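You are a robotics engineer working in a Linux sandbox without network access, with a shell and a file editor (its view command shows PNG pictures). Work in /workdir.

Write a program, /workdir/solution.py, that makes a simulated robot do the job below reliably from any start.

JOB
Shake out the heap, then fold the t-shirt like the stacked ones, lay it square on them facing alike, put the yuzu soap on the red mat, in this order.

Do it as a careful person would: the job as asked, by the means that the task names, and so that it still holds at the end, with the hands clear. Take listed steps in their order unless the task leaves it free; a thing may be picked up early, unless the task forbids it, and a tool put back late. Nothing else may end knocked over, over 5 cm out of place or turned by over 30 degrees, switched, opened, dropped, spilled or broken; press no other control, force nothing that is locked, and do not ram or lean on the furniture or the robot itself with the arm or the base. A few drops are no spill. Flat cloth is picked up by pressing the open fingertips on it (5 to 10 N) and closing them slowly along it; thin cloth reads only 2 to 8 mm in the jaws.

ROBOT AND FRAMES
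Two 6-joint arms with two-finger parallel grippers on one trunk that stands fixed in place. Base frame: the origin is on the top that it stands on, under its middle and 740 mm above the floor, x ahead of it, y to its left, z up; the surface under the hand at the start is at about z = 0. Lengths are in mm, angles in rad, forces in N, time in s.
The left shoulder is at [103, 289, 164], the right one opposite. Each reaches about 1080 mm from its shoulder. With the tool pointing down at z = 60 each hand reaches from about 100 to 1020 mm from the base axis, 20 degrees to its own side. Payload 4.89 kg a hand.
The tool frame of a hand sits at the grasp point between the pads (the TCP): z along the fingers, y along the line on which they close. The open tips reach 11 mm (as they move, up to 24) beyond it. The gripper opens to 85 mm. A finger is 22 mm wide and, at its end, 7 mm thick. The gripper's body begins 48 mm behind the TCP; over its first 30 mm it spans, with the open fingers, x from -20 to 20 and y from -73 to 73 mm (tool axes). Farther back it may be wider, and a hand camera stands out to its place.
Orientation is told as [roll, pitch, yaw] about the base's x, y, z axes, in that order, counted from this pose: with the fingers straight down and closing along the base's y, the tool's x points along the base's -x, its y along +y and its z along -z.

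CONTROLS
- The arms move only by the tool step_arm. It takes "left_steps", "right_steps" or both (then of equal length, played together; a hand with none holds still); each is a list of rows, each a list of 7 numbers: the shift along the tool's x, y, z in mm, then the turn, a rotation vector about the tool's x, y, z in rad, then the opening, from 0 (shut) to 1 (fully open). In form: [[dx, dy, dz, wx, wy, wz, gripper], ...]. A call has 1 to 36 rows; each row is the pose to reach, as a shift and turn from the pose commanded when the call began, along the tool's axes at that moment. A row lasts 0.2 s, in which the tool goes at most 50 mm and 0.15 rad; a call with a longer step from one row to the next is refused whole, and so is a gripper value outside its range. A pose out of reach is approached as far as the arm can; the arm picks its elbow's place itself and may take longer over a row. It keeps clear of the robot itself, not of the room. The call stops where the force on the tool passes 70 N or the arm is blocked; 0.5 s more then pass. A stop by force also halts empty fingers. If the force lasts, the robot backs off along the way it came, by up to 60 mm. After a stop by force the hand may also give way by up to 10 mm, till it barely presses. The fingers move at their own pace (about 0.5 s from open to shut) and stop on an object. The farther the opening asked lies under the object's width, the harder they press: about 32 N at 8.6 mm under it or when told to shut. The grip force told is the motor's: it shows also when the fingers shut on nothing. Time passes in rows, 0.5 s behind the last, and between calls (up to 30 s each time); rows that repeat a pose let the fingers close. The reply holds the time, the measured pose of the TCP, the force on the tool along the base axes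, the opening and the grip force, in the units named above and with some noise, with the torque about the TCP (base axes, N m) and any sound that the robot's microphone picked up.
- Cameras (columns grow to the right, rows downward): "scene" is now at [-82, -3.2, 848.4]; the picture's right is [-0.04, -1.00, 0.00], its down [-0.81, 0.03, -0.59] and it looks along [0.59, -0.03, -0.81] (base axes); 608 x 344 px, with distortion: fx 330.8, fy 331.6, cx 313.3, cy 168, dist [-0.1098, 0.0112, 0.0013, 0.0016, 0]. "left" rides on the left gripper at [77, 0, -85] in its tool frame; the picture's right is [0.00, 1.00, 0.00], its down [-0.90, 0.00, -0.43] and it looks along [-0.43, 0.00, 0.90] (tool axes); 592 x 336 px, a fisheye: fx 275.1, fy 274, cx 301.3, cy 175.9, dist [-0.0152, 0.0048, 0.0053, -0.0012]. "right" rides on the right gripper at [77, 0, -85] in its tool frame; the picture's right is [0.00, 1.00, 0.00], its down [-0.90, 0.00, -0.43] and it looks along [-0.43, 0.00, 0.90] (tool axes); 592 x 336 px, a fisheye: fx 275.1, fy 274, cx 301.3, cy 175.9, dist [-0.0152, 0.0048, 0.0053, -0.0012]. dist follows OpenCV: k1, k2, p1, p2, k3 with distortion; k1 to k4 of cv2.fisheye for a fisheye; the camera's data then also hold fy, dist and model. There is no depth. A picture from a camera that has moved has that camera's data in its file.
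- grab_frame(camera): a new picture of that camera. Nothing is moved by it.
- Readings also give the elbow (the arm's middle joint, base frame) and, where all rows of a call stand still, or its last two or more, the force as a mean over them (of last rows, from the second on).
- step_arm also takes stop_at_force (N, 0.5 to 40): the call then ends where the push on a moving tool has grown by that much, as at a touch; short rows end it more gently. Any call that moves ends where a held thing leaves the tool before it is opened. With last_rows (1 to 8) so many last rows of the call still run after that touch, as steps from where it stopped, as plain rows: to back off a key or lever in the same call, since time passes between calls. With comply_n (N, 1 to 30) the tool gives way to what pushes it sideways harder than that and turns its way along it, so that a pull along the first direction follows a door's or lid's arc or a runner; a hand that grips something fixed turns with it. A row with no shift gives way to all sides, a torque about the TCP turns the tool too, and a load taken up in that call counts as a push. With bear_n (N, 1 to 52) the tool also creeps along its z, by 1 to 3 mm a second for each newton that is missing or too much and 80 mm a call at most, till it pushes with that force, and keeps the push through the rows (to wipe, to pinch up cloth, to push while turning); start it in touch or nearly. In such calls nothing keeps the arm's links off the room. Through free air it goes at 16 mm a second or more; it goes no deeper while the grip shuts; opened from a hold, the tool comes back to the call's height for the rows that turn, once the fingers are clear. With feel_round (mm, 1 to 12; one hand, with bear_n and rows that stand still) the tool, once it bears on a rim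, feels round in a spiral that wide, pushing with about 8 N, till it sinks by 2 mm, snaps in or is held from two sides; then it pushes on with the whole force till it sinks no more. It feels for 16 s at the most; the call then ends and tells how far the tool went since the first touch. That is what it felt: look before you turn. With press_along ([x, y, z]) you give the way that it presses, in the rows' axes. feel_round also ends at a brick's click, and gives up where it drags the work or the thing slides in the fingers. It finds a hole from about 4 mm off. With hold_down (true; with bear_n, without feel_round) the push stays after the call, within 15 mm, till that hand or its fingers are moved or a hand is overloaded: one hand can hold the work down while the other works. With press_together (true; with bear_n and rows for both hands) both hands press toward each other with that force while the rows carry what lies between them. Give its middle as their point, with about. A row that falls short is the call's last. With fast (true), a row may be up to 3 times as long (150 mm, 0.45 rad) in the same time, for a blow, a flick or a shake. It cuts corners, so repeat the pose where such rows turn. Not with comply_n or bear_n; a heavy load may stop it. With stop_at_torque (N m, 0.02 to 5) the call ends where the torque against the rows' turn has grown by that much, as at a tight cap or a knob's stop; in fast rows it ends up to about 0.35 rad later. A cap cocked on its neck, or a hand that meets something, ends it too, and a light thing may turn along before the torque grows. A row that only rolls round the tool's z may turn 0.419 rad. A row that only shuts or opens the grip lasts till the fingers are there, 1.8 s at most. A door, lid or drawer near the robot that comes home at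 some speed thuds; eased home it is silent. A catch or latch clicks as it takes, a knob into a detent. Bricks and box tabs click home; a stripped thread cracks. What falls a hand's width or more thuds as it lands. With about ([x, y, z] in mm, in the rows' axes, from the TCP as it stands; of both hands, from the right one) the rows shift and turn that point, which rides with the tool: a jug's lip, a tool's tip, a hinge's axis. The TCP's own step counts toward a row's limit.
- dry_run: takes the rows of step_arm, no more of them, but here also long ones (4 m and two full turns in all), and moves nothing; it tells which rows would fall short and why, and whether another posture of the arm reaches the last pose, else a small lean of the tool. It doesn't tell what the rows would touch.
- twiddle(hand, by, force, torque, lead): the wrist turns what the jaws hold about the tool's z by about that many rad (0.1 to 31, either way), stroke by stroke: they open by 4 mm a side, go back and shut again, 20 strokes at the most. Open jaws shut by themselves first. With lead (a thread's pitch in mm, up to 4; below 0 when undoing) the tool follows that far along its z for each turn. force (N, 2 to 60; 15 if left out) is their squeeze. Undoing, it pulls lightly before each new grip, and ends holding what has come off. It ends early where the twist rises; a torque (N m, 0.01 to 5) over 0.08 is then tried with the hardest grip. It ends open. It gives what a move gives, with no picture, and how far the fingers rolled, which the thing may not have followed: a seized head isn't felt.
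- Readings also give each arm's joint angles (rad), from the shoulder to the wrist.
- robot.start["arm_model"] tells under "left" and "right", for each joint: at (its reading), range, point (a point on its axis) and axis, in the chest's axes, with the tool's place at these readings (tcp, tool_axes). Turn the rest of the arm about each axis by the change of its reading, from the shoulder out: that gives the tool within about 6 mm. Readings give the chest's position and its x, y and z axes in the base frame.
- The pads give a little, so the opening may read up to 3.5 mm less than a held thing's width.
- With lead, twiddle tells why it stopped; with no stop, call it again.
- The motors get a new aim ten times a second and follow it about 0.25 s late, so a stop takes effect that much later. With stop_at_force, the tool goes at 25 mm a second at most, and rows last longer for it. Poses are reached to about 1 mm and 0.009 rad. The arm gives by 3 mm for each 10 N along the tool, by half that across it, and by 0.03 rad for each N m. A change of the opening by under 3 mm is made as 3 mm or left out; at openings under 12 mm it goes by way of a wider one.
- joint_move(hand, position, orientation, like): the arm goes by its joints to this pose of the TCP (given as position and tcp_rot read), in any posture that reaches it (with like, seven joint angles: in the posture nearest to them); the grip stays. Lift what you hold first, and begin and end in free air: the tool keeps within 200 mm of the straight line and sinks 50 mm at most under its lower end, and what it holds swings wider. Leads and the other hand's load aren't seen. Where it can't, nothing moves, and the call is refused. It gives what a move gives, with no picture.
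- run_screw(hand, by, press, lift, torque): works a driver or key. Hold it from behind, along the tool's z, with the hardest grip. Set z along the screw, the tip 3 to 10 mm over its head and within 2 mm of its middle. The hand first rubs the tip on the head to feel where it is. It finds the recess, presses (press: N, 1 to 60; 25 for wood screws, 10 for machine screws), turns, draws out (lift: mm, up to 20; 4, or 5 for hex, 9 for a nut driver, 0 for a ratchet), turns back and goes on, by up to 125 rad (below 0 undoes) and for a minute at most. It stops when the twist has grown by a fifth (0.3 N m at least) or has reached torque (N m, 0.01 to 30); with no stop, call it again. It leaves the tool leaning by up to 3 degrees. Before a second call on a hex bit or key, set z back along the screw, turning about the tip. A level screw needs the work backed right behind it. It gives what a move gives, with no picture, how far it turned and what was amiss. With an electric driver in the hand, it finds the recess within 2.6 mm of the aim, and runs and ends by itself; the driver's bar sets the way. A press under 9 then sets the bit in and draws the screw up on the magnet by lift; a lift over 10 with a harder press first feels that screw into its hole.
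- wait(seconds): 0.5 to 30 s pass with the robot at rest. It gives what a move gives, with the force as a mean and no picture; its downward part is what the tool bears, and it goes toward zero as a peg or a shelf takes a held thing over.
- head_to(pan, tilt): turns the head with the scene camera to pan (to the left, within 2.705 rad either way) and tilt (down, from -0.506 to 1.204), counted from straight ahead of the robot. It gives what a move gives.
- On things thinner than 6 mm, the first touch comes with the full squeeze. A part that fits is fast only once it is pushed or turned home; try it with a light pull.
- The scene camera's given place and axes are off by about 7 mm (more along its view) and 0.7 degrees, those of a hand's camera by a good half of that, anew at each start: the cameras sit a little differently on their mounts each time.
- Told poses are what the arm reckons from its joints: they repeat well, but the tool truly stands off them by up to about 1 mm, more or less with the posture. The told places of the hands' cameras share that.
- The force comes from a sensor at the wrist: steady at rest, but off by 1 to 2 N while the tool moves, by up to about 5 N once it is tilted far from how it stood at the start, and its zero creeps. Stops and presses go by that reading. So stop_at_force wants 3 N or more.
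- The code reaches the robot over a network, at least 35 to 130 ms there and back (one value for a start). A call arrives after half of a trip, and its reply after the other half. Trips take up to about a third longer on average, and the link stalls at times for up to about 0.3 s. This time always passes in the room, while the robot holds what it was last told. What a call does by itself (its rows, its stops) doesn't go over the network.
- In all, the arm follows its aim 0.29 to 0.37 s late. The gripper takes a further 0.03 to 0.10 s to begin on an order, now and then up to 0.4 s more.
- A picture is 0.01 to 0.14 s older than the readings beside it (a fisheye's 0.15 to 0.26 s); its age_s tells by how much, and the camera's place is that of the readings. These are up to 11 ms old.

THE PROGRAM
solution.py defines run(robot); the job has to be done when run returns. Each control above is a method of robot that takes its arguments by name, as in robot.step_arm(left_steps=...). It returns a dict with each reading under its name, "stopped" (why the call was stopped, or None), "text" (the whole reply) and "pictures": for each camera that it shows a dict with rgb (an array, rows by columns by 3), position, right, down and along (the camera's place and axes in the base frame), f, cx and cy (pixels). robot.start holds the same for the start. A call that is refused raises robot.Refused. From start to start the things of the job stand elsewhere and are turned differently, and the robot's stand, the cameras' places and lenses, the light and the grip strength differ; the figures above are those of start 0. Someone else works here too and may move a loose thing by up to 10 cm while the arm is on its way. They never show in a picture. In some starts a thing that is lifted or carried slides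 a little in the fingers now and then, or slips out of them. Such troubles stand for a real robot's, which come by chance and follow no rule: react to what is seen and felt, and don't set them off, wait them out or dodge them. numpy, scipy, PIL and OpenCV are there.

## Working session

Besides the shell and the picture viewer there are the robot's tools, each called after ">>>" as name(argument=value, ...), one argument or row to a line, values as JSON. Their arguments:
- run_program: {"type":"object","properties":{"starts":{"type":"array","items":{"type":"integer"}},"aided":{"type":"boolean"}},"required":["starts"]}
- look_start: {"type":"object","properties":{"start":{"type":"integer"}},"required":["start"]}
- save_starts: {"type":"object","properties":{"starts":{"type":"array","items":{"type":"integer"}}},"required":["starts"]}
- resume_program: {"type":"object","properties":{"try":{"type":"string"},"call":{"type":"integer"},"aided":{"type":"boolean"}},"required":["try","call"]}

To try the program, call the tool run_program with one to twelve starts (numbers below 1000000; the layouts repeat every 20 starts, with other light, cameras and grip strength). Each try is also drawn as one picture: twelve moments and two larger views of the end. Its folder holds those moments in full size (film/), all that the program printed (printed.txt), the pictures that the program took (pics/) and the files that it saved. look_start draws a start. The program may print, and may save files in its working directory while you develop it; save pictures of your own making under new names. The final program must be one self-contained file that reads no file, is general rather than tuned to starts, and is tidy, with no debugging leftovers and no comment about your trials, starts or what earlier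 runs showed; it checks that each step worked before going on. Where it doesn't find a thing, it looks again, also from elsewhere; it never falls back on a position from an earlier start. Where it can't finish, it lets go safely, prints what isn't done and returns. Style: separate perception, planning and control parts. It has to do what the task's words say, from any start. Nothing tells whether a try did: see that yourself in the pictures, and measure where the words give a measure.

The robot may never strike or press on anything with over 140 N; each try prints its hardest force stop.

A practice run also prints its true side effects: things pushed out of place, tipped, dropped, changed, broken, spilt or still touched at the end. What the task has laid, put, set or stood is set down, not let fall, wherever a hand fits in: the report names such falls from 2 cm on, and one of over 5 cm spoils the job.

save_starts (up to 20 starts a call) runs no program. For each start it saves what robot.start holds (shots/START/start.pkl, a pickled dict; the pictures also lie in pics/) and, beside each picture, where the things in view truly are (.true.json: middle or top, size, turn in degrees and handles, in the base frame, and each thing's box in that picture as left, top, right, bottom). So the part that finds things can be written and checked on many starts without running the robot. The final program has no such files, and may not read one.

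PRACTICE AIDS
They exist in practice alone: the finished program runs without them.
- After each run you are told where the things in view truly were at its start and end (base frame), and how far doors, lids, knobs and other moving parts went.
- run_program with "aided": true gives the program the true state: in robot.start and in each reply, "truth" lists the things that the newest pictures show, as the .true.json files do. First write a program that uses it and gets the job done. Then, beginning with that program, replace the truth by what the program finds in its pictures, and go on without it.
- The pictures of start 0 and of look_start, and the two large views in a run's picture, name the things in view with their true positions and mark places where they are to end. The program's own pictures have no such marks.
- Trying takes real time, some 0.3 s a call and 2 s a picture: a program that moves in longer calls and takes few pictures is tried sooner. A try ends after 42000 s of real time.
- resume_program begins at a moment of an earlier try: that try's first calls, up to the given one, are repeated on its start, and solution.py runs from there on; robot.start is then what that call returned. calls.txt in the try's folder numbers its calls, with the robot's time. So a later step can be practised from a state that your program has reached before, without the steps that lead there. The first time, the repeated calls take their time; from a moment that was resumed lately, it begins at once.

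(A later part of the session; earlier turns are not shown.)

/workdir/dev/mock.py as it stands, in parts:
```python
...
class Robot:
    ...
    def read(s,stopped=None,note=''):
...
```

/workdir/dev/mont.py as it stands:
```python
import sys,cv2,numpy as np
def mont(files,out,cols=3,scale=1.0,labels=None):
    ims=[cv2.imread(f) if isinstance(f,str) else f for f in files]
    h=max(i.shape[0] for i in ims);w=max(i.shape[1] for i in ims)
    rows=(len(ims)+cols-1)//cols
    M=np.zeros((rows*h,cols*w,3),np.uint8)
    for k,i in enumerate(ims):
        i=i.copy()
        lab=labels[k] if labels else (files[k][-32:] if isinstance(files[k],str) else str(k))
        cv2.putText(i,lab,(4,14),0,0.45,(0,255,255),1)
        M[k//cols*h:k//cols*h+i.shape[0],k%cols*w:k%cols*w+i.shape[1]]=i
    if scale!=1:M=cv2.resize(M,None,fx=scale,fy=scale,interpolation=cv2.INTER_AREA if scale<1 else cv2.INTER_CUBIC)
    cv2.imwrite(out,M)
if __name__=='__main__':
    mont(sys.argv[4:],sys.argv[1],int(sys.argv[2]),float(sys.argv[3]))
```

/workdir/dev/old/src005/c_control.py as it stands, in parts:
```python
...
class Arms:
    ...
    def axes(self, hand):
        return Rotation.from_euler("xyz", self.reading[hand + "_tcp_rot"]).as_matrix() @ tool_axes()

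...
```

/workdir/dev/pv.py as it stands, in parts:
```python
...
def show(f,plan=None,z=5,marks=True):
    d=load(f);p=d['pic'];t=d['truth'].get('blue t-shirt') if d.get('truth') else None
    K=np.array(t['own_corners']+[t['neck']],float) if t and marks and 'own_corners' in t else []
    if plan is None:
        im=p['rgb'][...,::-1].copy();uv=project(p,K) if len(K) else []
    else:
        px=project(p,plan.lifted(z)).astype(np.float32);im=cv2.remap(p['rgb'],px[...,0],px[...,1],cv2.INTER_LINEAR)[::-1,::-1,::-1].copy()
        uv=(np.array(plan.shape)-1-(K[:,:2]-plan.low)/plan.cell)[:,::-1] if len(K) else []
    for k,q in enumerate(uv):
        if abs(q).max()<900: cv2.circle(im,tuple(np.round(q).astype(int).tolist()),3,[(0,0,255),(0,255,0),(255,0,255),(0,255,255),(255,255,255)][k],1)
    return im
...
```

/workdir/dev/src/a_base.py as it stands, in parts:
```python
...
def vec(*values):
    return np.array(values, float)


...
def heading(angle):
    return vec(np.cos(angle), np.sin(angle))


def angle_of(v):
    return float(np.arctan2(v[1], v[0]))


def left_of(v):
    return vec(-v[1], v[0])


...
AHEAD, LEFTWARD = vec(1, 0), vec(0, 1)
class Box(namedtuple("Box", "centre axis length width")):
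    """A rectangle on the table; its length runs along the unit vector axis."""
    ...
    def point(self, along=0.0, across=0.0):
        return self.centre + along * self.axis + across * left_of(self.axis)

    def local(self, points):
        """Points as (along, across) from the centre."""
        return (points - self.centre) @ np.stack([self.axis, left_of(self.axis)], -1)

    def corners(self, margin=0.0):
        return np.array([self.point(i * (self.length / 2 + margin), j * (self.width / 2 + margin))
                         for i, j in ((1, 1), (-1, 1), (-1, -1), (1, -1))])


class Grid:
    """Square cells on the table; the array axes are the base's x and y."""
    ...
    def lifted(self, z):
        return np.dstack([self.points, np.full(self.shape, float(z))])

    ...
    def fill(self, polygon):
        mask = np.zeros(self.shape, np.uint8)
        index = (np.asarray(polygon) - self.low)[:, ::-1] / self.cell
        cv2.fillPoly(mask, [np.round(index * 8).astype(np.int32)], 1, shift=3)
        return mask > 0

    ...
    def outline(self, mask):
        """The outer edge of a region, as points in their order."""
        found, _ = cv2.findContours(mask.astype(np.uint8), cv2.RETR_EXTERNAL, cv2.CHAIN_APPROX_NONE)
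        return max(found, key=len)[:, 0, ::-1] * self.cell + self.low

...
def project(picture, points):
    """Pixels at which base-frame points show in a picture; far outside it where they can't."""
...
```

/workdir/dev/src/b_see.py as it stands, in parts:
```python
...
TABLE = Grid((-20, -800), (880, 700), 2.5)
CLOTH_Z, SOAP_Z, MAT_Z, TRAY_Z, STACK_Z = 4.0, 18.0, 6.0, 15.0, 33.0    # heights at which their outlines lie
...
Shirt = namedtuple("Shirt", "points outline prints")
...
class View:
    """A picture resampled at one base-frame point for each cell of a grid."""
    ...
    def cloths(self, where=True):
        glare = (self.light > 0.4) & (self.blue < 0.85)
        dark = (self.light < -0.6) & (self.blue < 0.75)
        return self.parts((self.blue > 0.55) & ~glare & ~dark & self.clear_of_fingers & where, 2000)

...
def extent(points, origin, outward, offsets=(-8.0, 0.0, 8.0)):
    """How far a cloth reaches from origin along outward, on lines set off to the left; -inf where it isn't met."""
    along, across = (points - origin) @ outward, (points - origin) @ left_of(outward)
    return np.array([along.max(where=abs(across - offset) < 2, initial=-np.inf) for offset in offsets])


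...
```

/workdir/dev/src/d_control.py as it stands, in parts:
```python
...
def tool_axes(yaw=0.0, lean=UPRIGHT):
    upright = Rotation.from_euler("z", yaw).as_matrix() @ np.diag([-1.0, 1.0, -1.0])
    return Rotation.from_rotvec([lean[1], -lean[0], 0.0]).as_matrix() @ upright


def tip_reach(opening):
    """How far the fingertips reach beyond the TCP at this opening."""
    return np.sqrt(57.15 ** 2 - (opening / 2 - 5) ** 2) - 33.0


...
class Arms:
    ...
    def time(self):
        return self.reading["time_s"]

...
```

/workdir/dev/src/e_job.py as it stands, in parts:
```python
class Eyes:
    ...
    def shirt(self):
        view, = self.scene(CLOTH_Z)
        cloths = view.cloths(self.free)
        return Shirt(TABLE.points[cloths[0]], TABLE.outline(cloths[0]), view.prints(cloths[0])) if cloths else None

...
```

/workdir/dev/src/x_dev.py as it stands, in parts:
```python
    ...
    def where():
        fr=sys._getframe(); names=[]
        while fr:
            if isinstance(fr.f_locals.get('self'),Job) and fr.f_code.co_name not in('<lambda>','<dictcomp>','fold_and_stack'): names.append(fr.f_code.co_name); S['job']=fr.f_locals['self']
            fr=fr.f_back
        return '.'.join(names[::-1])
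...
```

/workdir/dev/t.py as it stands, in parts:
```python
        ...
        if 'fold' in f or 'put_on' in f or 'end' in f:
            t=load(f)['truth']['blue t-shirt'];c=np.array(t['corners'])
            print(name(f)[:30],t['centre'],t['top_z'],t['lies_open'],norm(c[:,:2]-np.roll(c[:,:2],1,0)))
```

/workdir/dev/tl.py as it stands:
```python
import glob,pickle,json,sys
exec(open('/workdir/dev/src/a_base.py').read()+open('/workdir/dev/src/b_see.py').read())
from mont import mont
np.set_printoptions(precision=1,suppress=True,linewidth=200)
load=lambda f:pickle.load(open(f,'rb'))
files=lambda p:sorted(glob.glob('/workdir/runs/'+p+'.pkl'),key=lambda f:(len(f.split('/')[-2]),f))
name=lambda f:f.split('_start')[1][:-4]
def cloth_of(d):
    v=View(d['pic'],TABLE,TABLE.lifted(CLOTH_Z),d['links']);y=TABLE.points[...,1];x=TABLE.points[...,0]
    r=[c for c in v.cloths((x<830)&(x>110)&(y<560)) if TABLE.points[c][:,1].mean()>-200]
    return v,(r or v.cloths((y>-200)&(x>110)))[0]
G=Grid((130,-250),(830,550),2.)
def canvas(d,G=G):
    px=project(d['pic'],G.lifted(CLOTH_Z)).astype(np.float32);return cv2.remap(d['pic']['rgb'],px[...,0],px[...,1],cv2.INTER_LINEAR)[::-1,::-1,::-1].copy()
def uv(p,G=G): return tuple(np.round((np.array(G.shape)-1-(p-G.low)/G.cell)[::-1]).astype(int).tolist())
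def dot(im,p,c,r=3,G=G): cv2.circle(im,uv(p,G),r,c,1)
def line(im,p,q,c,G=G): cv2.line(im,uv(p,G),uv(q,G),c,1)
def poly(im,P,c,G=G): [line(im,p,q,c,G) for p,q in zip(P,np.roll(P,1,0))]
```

View /workdir/dev/a.png

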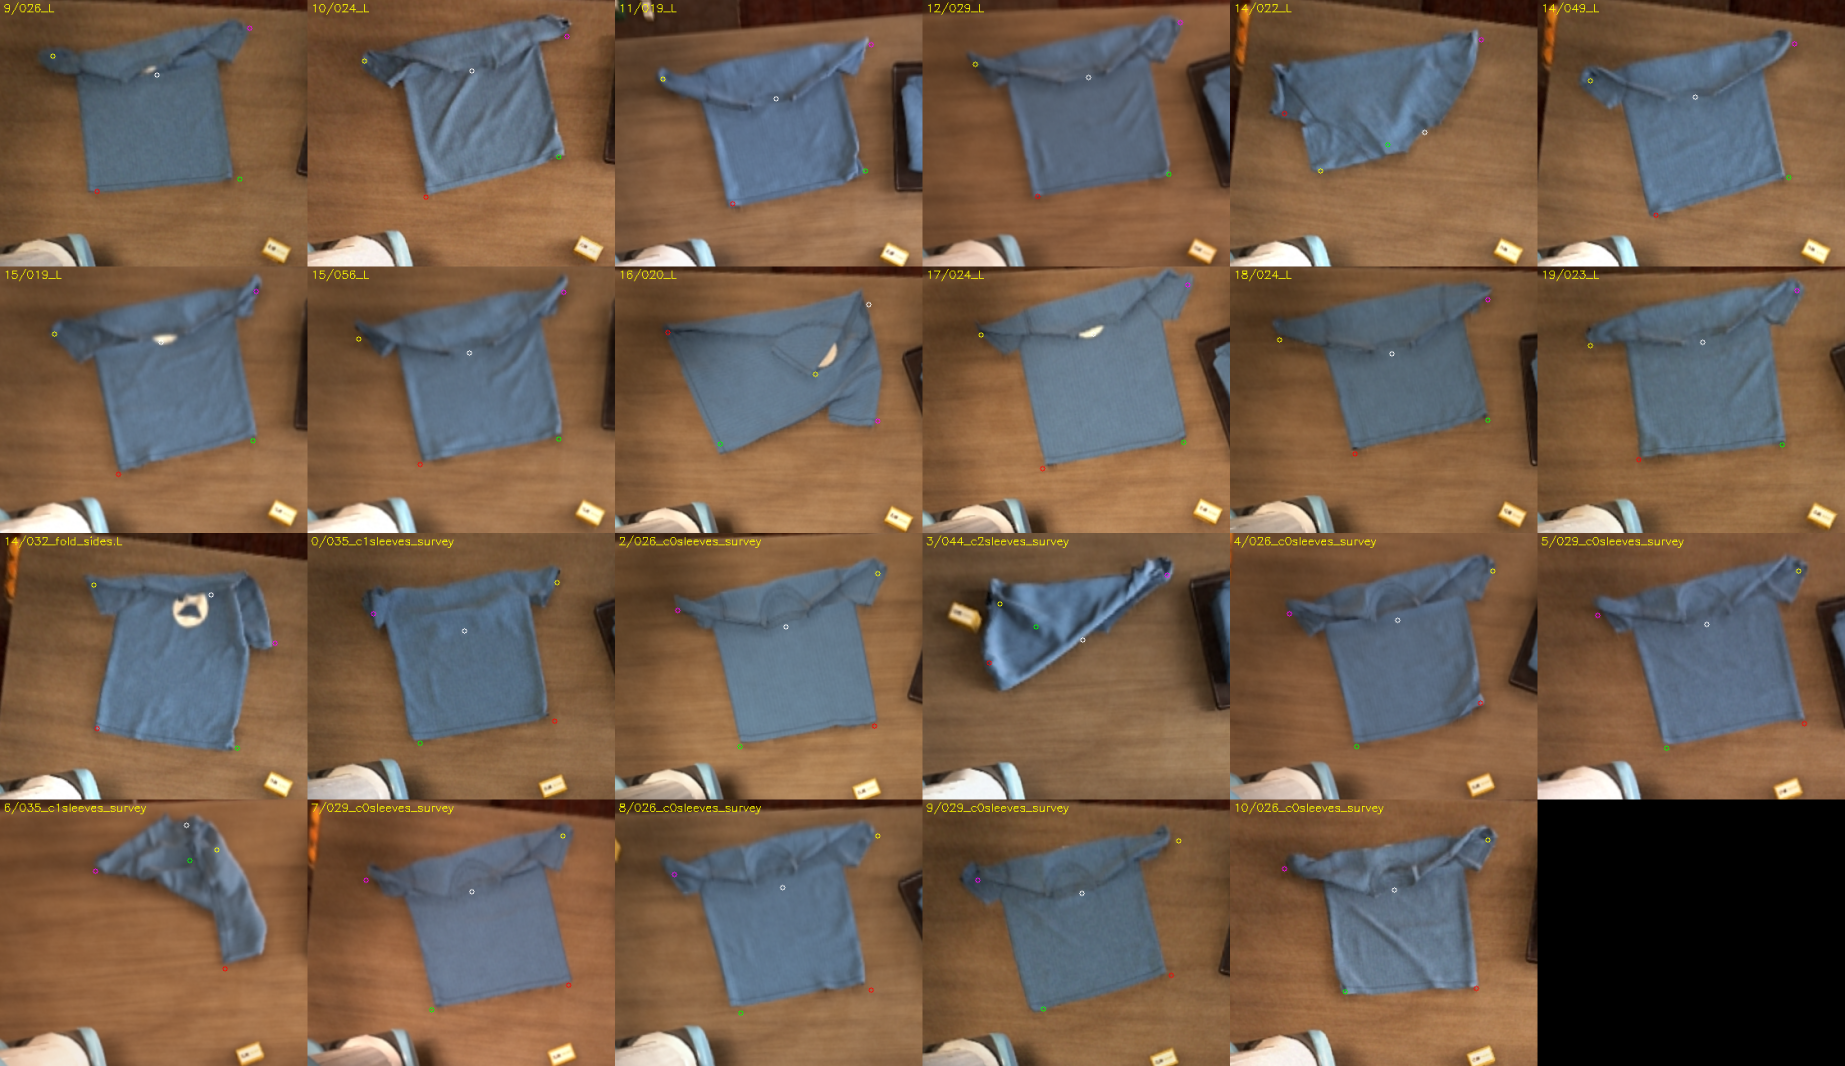

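```bash
cd /workdir/dev; set -f; python3 pv.py a.png 6 0.82 plan:130:-330:780:520:2.2 '007_start8/*_scene'; set +f; grep "pinch l" ../runs/007_start8/log.txt | awk 'NR%4==0' | cut -c1-200
```

```text
  t=41.2 real=241 shake_out.spread_across.pinch l:[379. 610. 304.] F[-0. -0.  0.] w29.6 r:[461. 153.  29.] F[ 3. -2.  8.] w7.1 
  t=56.0 real=770 shake_out.spread_across.pinch l:[401. 110.  30.] F[0. 0. 5.] w3.1 r:[ 430. -172.  191.] F[ 1. -0. -0.] w3.1 
  t=70.0 real=1141 shake_out.spread_across.pinch l:[431. 431. 144.] F[-1. -2.  0.] w2.7 r:[392.  46.  27.] F[-0. -2.  8.] w2.7 
  t=97.6 real=1522 spread_by_sleeves.spread_across.pinch l:[382. 609. 304.] F[-0. -0.  1.] w29.6 r:[492. 255.  28.] F[-3.  1.  7.] w2.7 
  t=112.8 real=1866 spread_by_sleeves.spread_across.pinch l:[432.  78.  28.] F[0. 2. 8.] w2.4 r:[ 430. -172.  191.] F[ 1. -0. -1.] w2.7 
  t=140.0 real=2262 shake_out.spread_across.pinch l:[656. 327.  27.] F[1. 0. 6.] w3.1 r:[ 380. -329.  303.] F[ 0.  1. -0.] w29.9 
  t=154.6 real=2528 shake_out.spread_across.pinch l:[429. 432. 142.] F[-1. -2. -0.] w3.1 r:[473.  92.  30.] F[ 1. -3.  8.] w5.1 
  t=168.5 real=2801 shake_out.spread_across.pinch l:[356. 105.  27.] F[-2.  2.  9.] w2.7 r:[ 430. -171.  192.] F[ 1.  0. -0.] w3.7 
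  t=194.8 real=3515 shake_out.spread_across.pinch l:[648. 321.  29.] F[-0.  1.  7.] w4.4 r:[ 380. -329.  302.] F[0. 0. 0.] w29.6 
  t=209.3 real=3938 shake_out.spread_across.pinch l:[430. 432. 143.] F[-2. -2. -0.] w2.7 r:[478.  62.  31.] F[ 0. -3.  7.] w2.4 
  t=223.1 real=4271 shake_out.spread_across.pinch l:[384. 143.  30.] F[-1.  1.  8.] w5.1 r:[ 429. -171.  193.] F[ 1.  0. -0.] w2.4 
  t=249.5 real=4806 spread_by_sleeves.spread_across.pinch l:[379. 610. 303.] F[-0. -1.  0.] w29.9 r:[453. 152.  26.] F[-3.  0.  9.] w2.0 
  t=263.9 real=5068 spread_by_sleeves.spread_across.pinch l:[406. 140.  28.] F[-1.  1.  6.] w5.4 r:[ 429. -171.  192.] F[ 1. -0. -1.] w2.0 
```

View /workdir/dev/a.png

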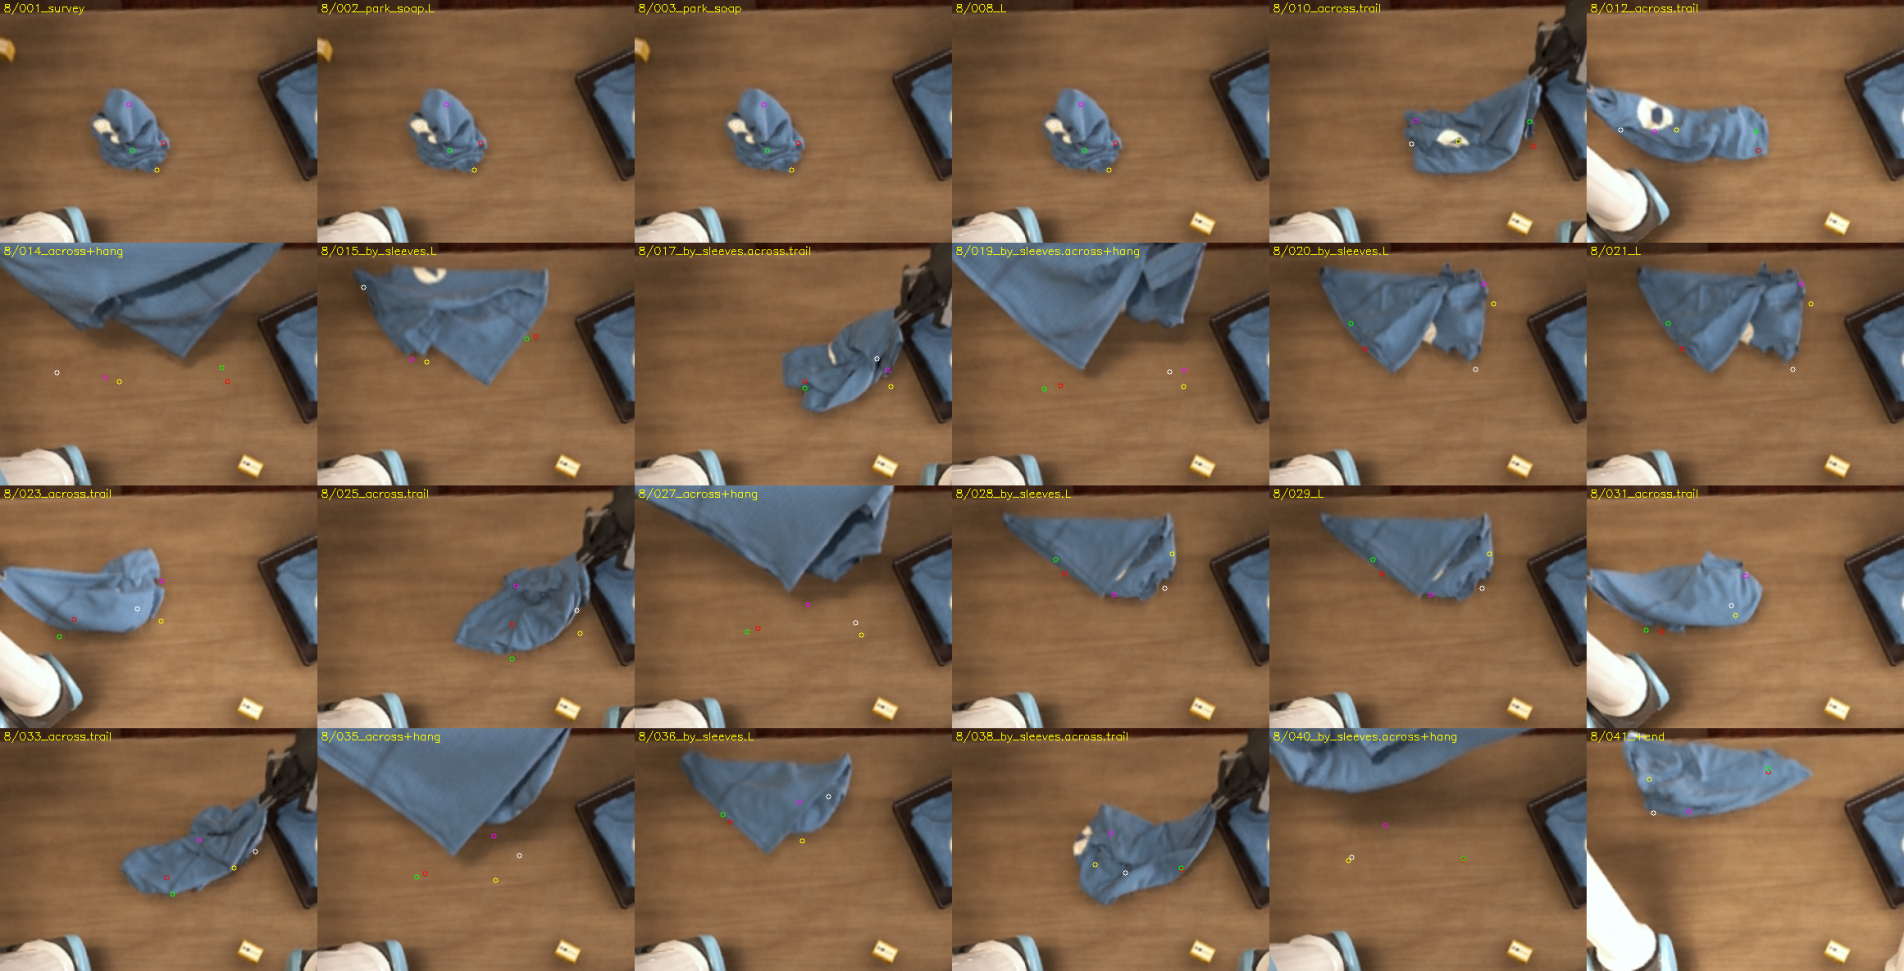

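```bash
cd /workdir/dev
cat > fit.py <<'E'
HALF_SHIRT = np.array([(-235, 175), (48, 175), (50, 222), (140, 268), (207, 150), (235, 60)], float)
FLAT_SHIRT = np.vstack([HALF_SHIRT, [(222, 0)], HALF_SHIRT[::-1] * (1, -1)])
HEM_CORNERS, SLEEVE_TIPS = [0, -1], [3, -4]
Lay = namedtuple("Lay", "match slant corners clearances outline")

def fit_lay(shirt, forward):
    offsets = np.linspace(-110, 110, 12)
    centre = shirt.points.mean(0)
    slope, reach = np.polyfit(offsets, np.maximum(extent(shirt.points, centre, forward, offsets), 0), 1)
    crease = Box(centre + reach * forward, heading(angle_of(forward) - np.arctan(slope)), 0, 0)
    grid = Grid((-500, -400), (1, 400), 5.0)
    seen = grid.fill(crease.local(shirt.outline))
    middle = grid.points[seen].mean(0)[1]

    def halves(slant, depth, shift):
        flat = FLAT_SHIRT @ np.stack([heading(slant), left_of(heading(slant))]) + (depth, shift)
        return flat, flat * (-1, 1)

    def shape(pose):
        return np.logical_or(*map(grid.fill, halves(*pose)))

    def match(pose):
        mask = shape(pose)
        return np.count_nonzero(mask & seen) / np.count_nonzero(mask | seen)

    poses = [vec(slant, depth, middle - grid.points[shape((slant, depth, 0))][:, 1].mean())
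             for slant in np.linspace(-np.pi / 2, np.pi / 2, 25) for depth in np.arange(-220, 130, 20)]
    fits=[]
    for pose in sorted(poses, key=match)[-6:]:
        for step in (1, 1, 0.5, 0.5, 0.25):
            pose = max((pose + step * (np.array(way) - 1) * (0.06, 10, 10) for way in np.ndindex(3, 3, 3)), key=match)
        fits.append(pose)
    pose = max(fits, key=match)
    flat, mirrored = halves(*pose)
    near = np.where(flat[:, :1] < 0, flat, mirrored)
    clear = [-cv2.pointPolygonTest(flat.astype(np.float32), tuple(p), True) for p in mirrored]
    return Lay(match(pose), pose, np.array([crease.point(*p) for p in near]), np.array(clear), [np.array([crease.point(*p) for p in h]) for h in (flat,mirrored)])
E
cat > t9.py <<'E'
from tl import *
import time
exec(open('fit.py').read())
G=Grid((180,-230),(780,520),2.)
ims=[];labs=[]
for f in [f for p in sys.argv[2:] for f in files(p)]:
    d=load(f)
    if 'links' not in d: d['links']=[]
    v,c=cloth_of(d);s=Shirt(TABLE.points[c],TABLE.outline(c),[]);t0=time.time();L=fit_lay(s,AHEAD);dt=time.time()-t0
    im=canvas(d,G);t=d['truth']['blue t-shirt'];K=np.array(t['own_corners'])[:,:2]
    for h in L.outline: poly(im,h,(0,255,255),G)
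    for k,q in enumerate(K): dot(im,q,(0,0,255) if k<2 else (255,0,255),3,G)
    for i in HEM_CORNERS+SLEEVE_TIPS:
        p=uv(L.corners[i],G);cv2.putText(im,('H' if i in HEM_CORNERS else 'S')+f'{L.clearances[i]:.0f}',p,0,0.5,(255,255,255),1)
    ims.append(im);labs.append(name(f)[:8]+f' m{L.match:.2f} s{np.degrees(L.slant[0]):.0f} d{L.slant[1]:.0f} a{len(s.points)*6.25/1000:.0f}')
print(dt)
mont(ims,sys.argv[1],6,0.85,labs)
E
python3 t9.py a.png '007_start*/*by_sleeves.look_at_shirt_scene' '007_start1[46]/d02?_look_at_shirt_scene' '007_start14/*fold_sides.look_at_shirt_scene'  '007_start1[01]/d0??_look_at_shirt_scene'
```

```text
0.0922539234161377
```

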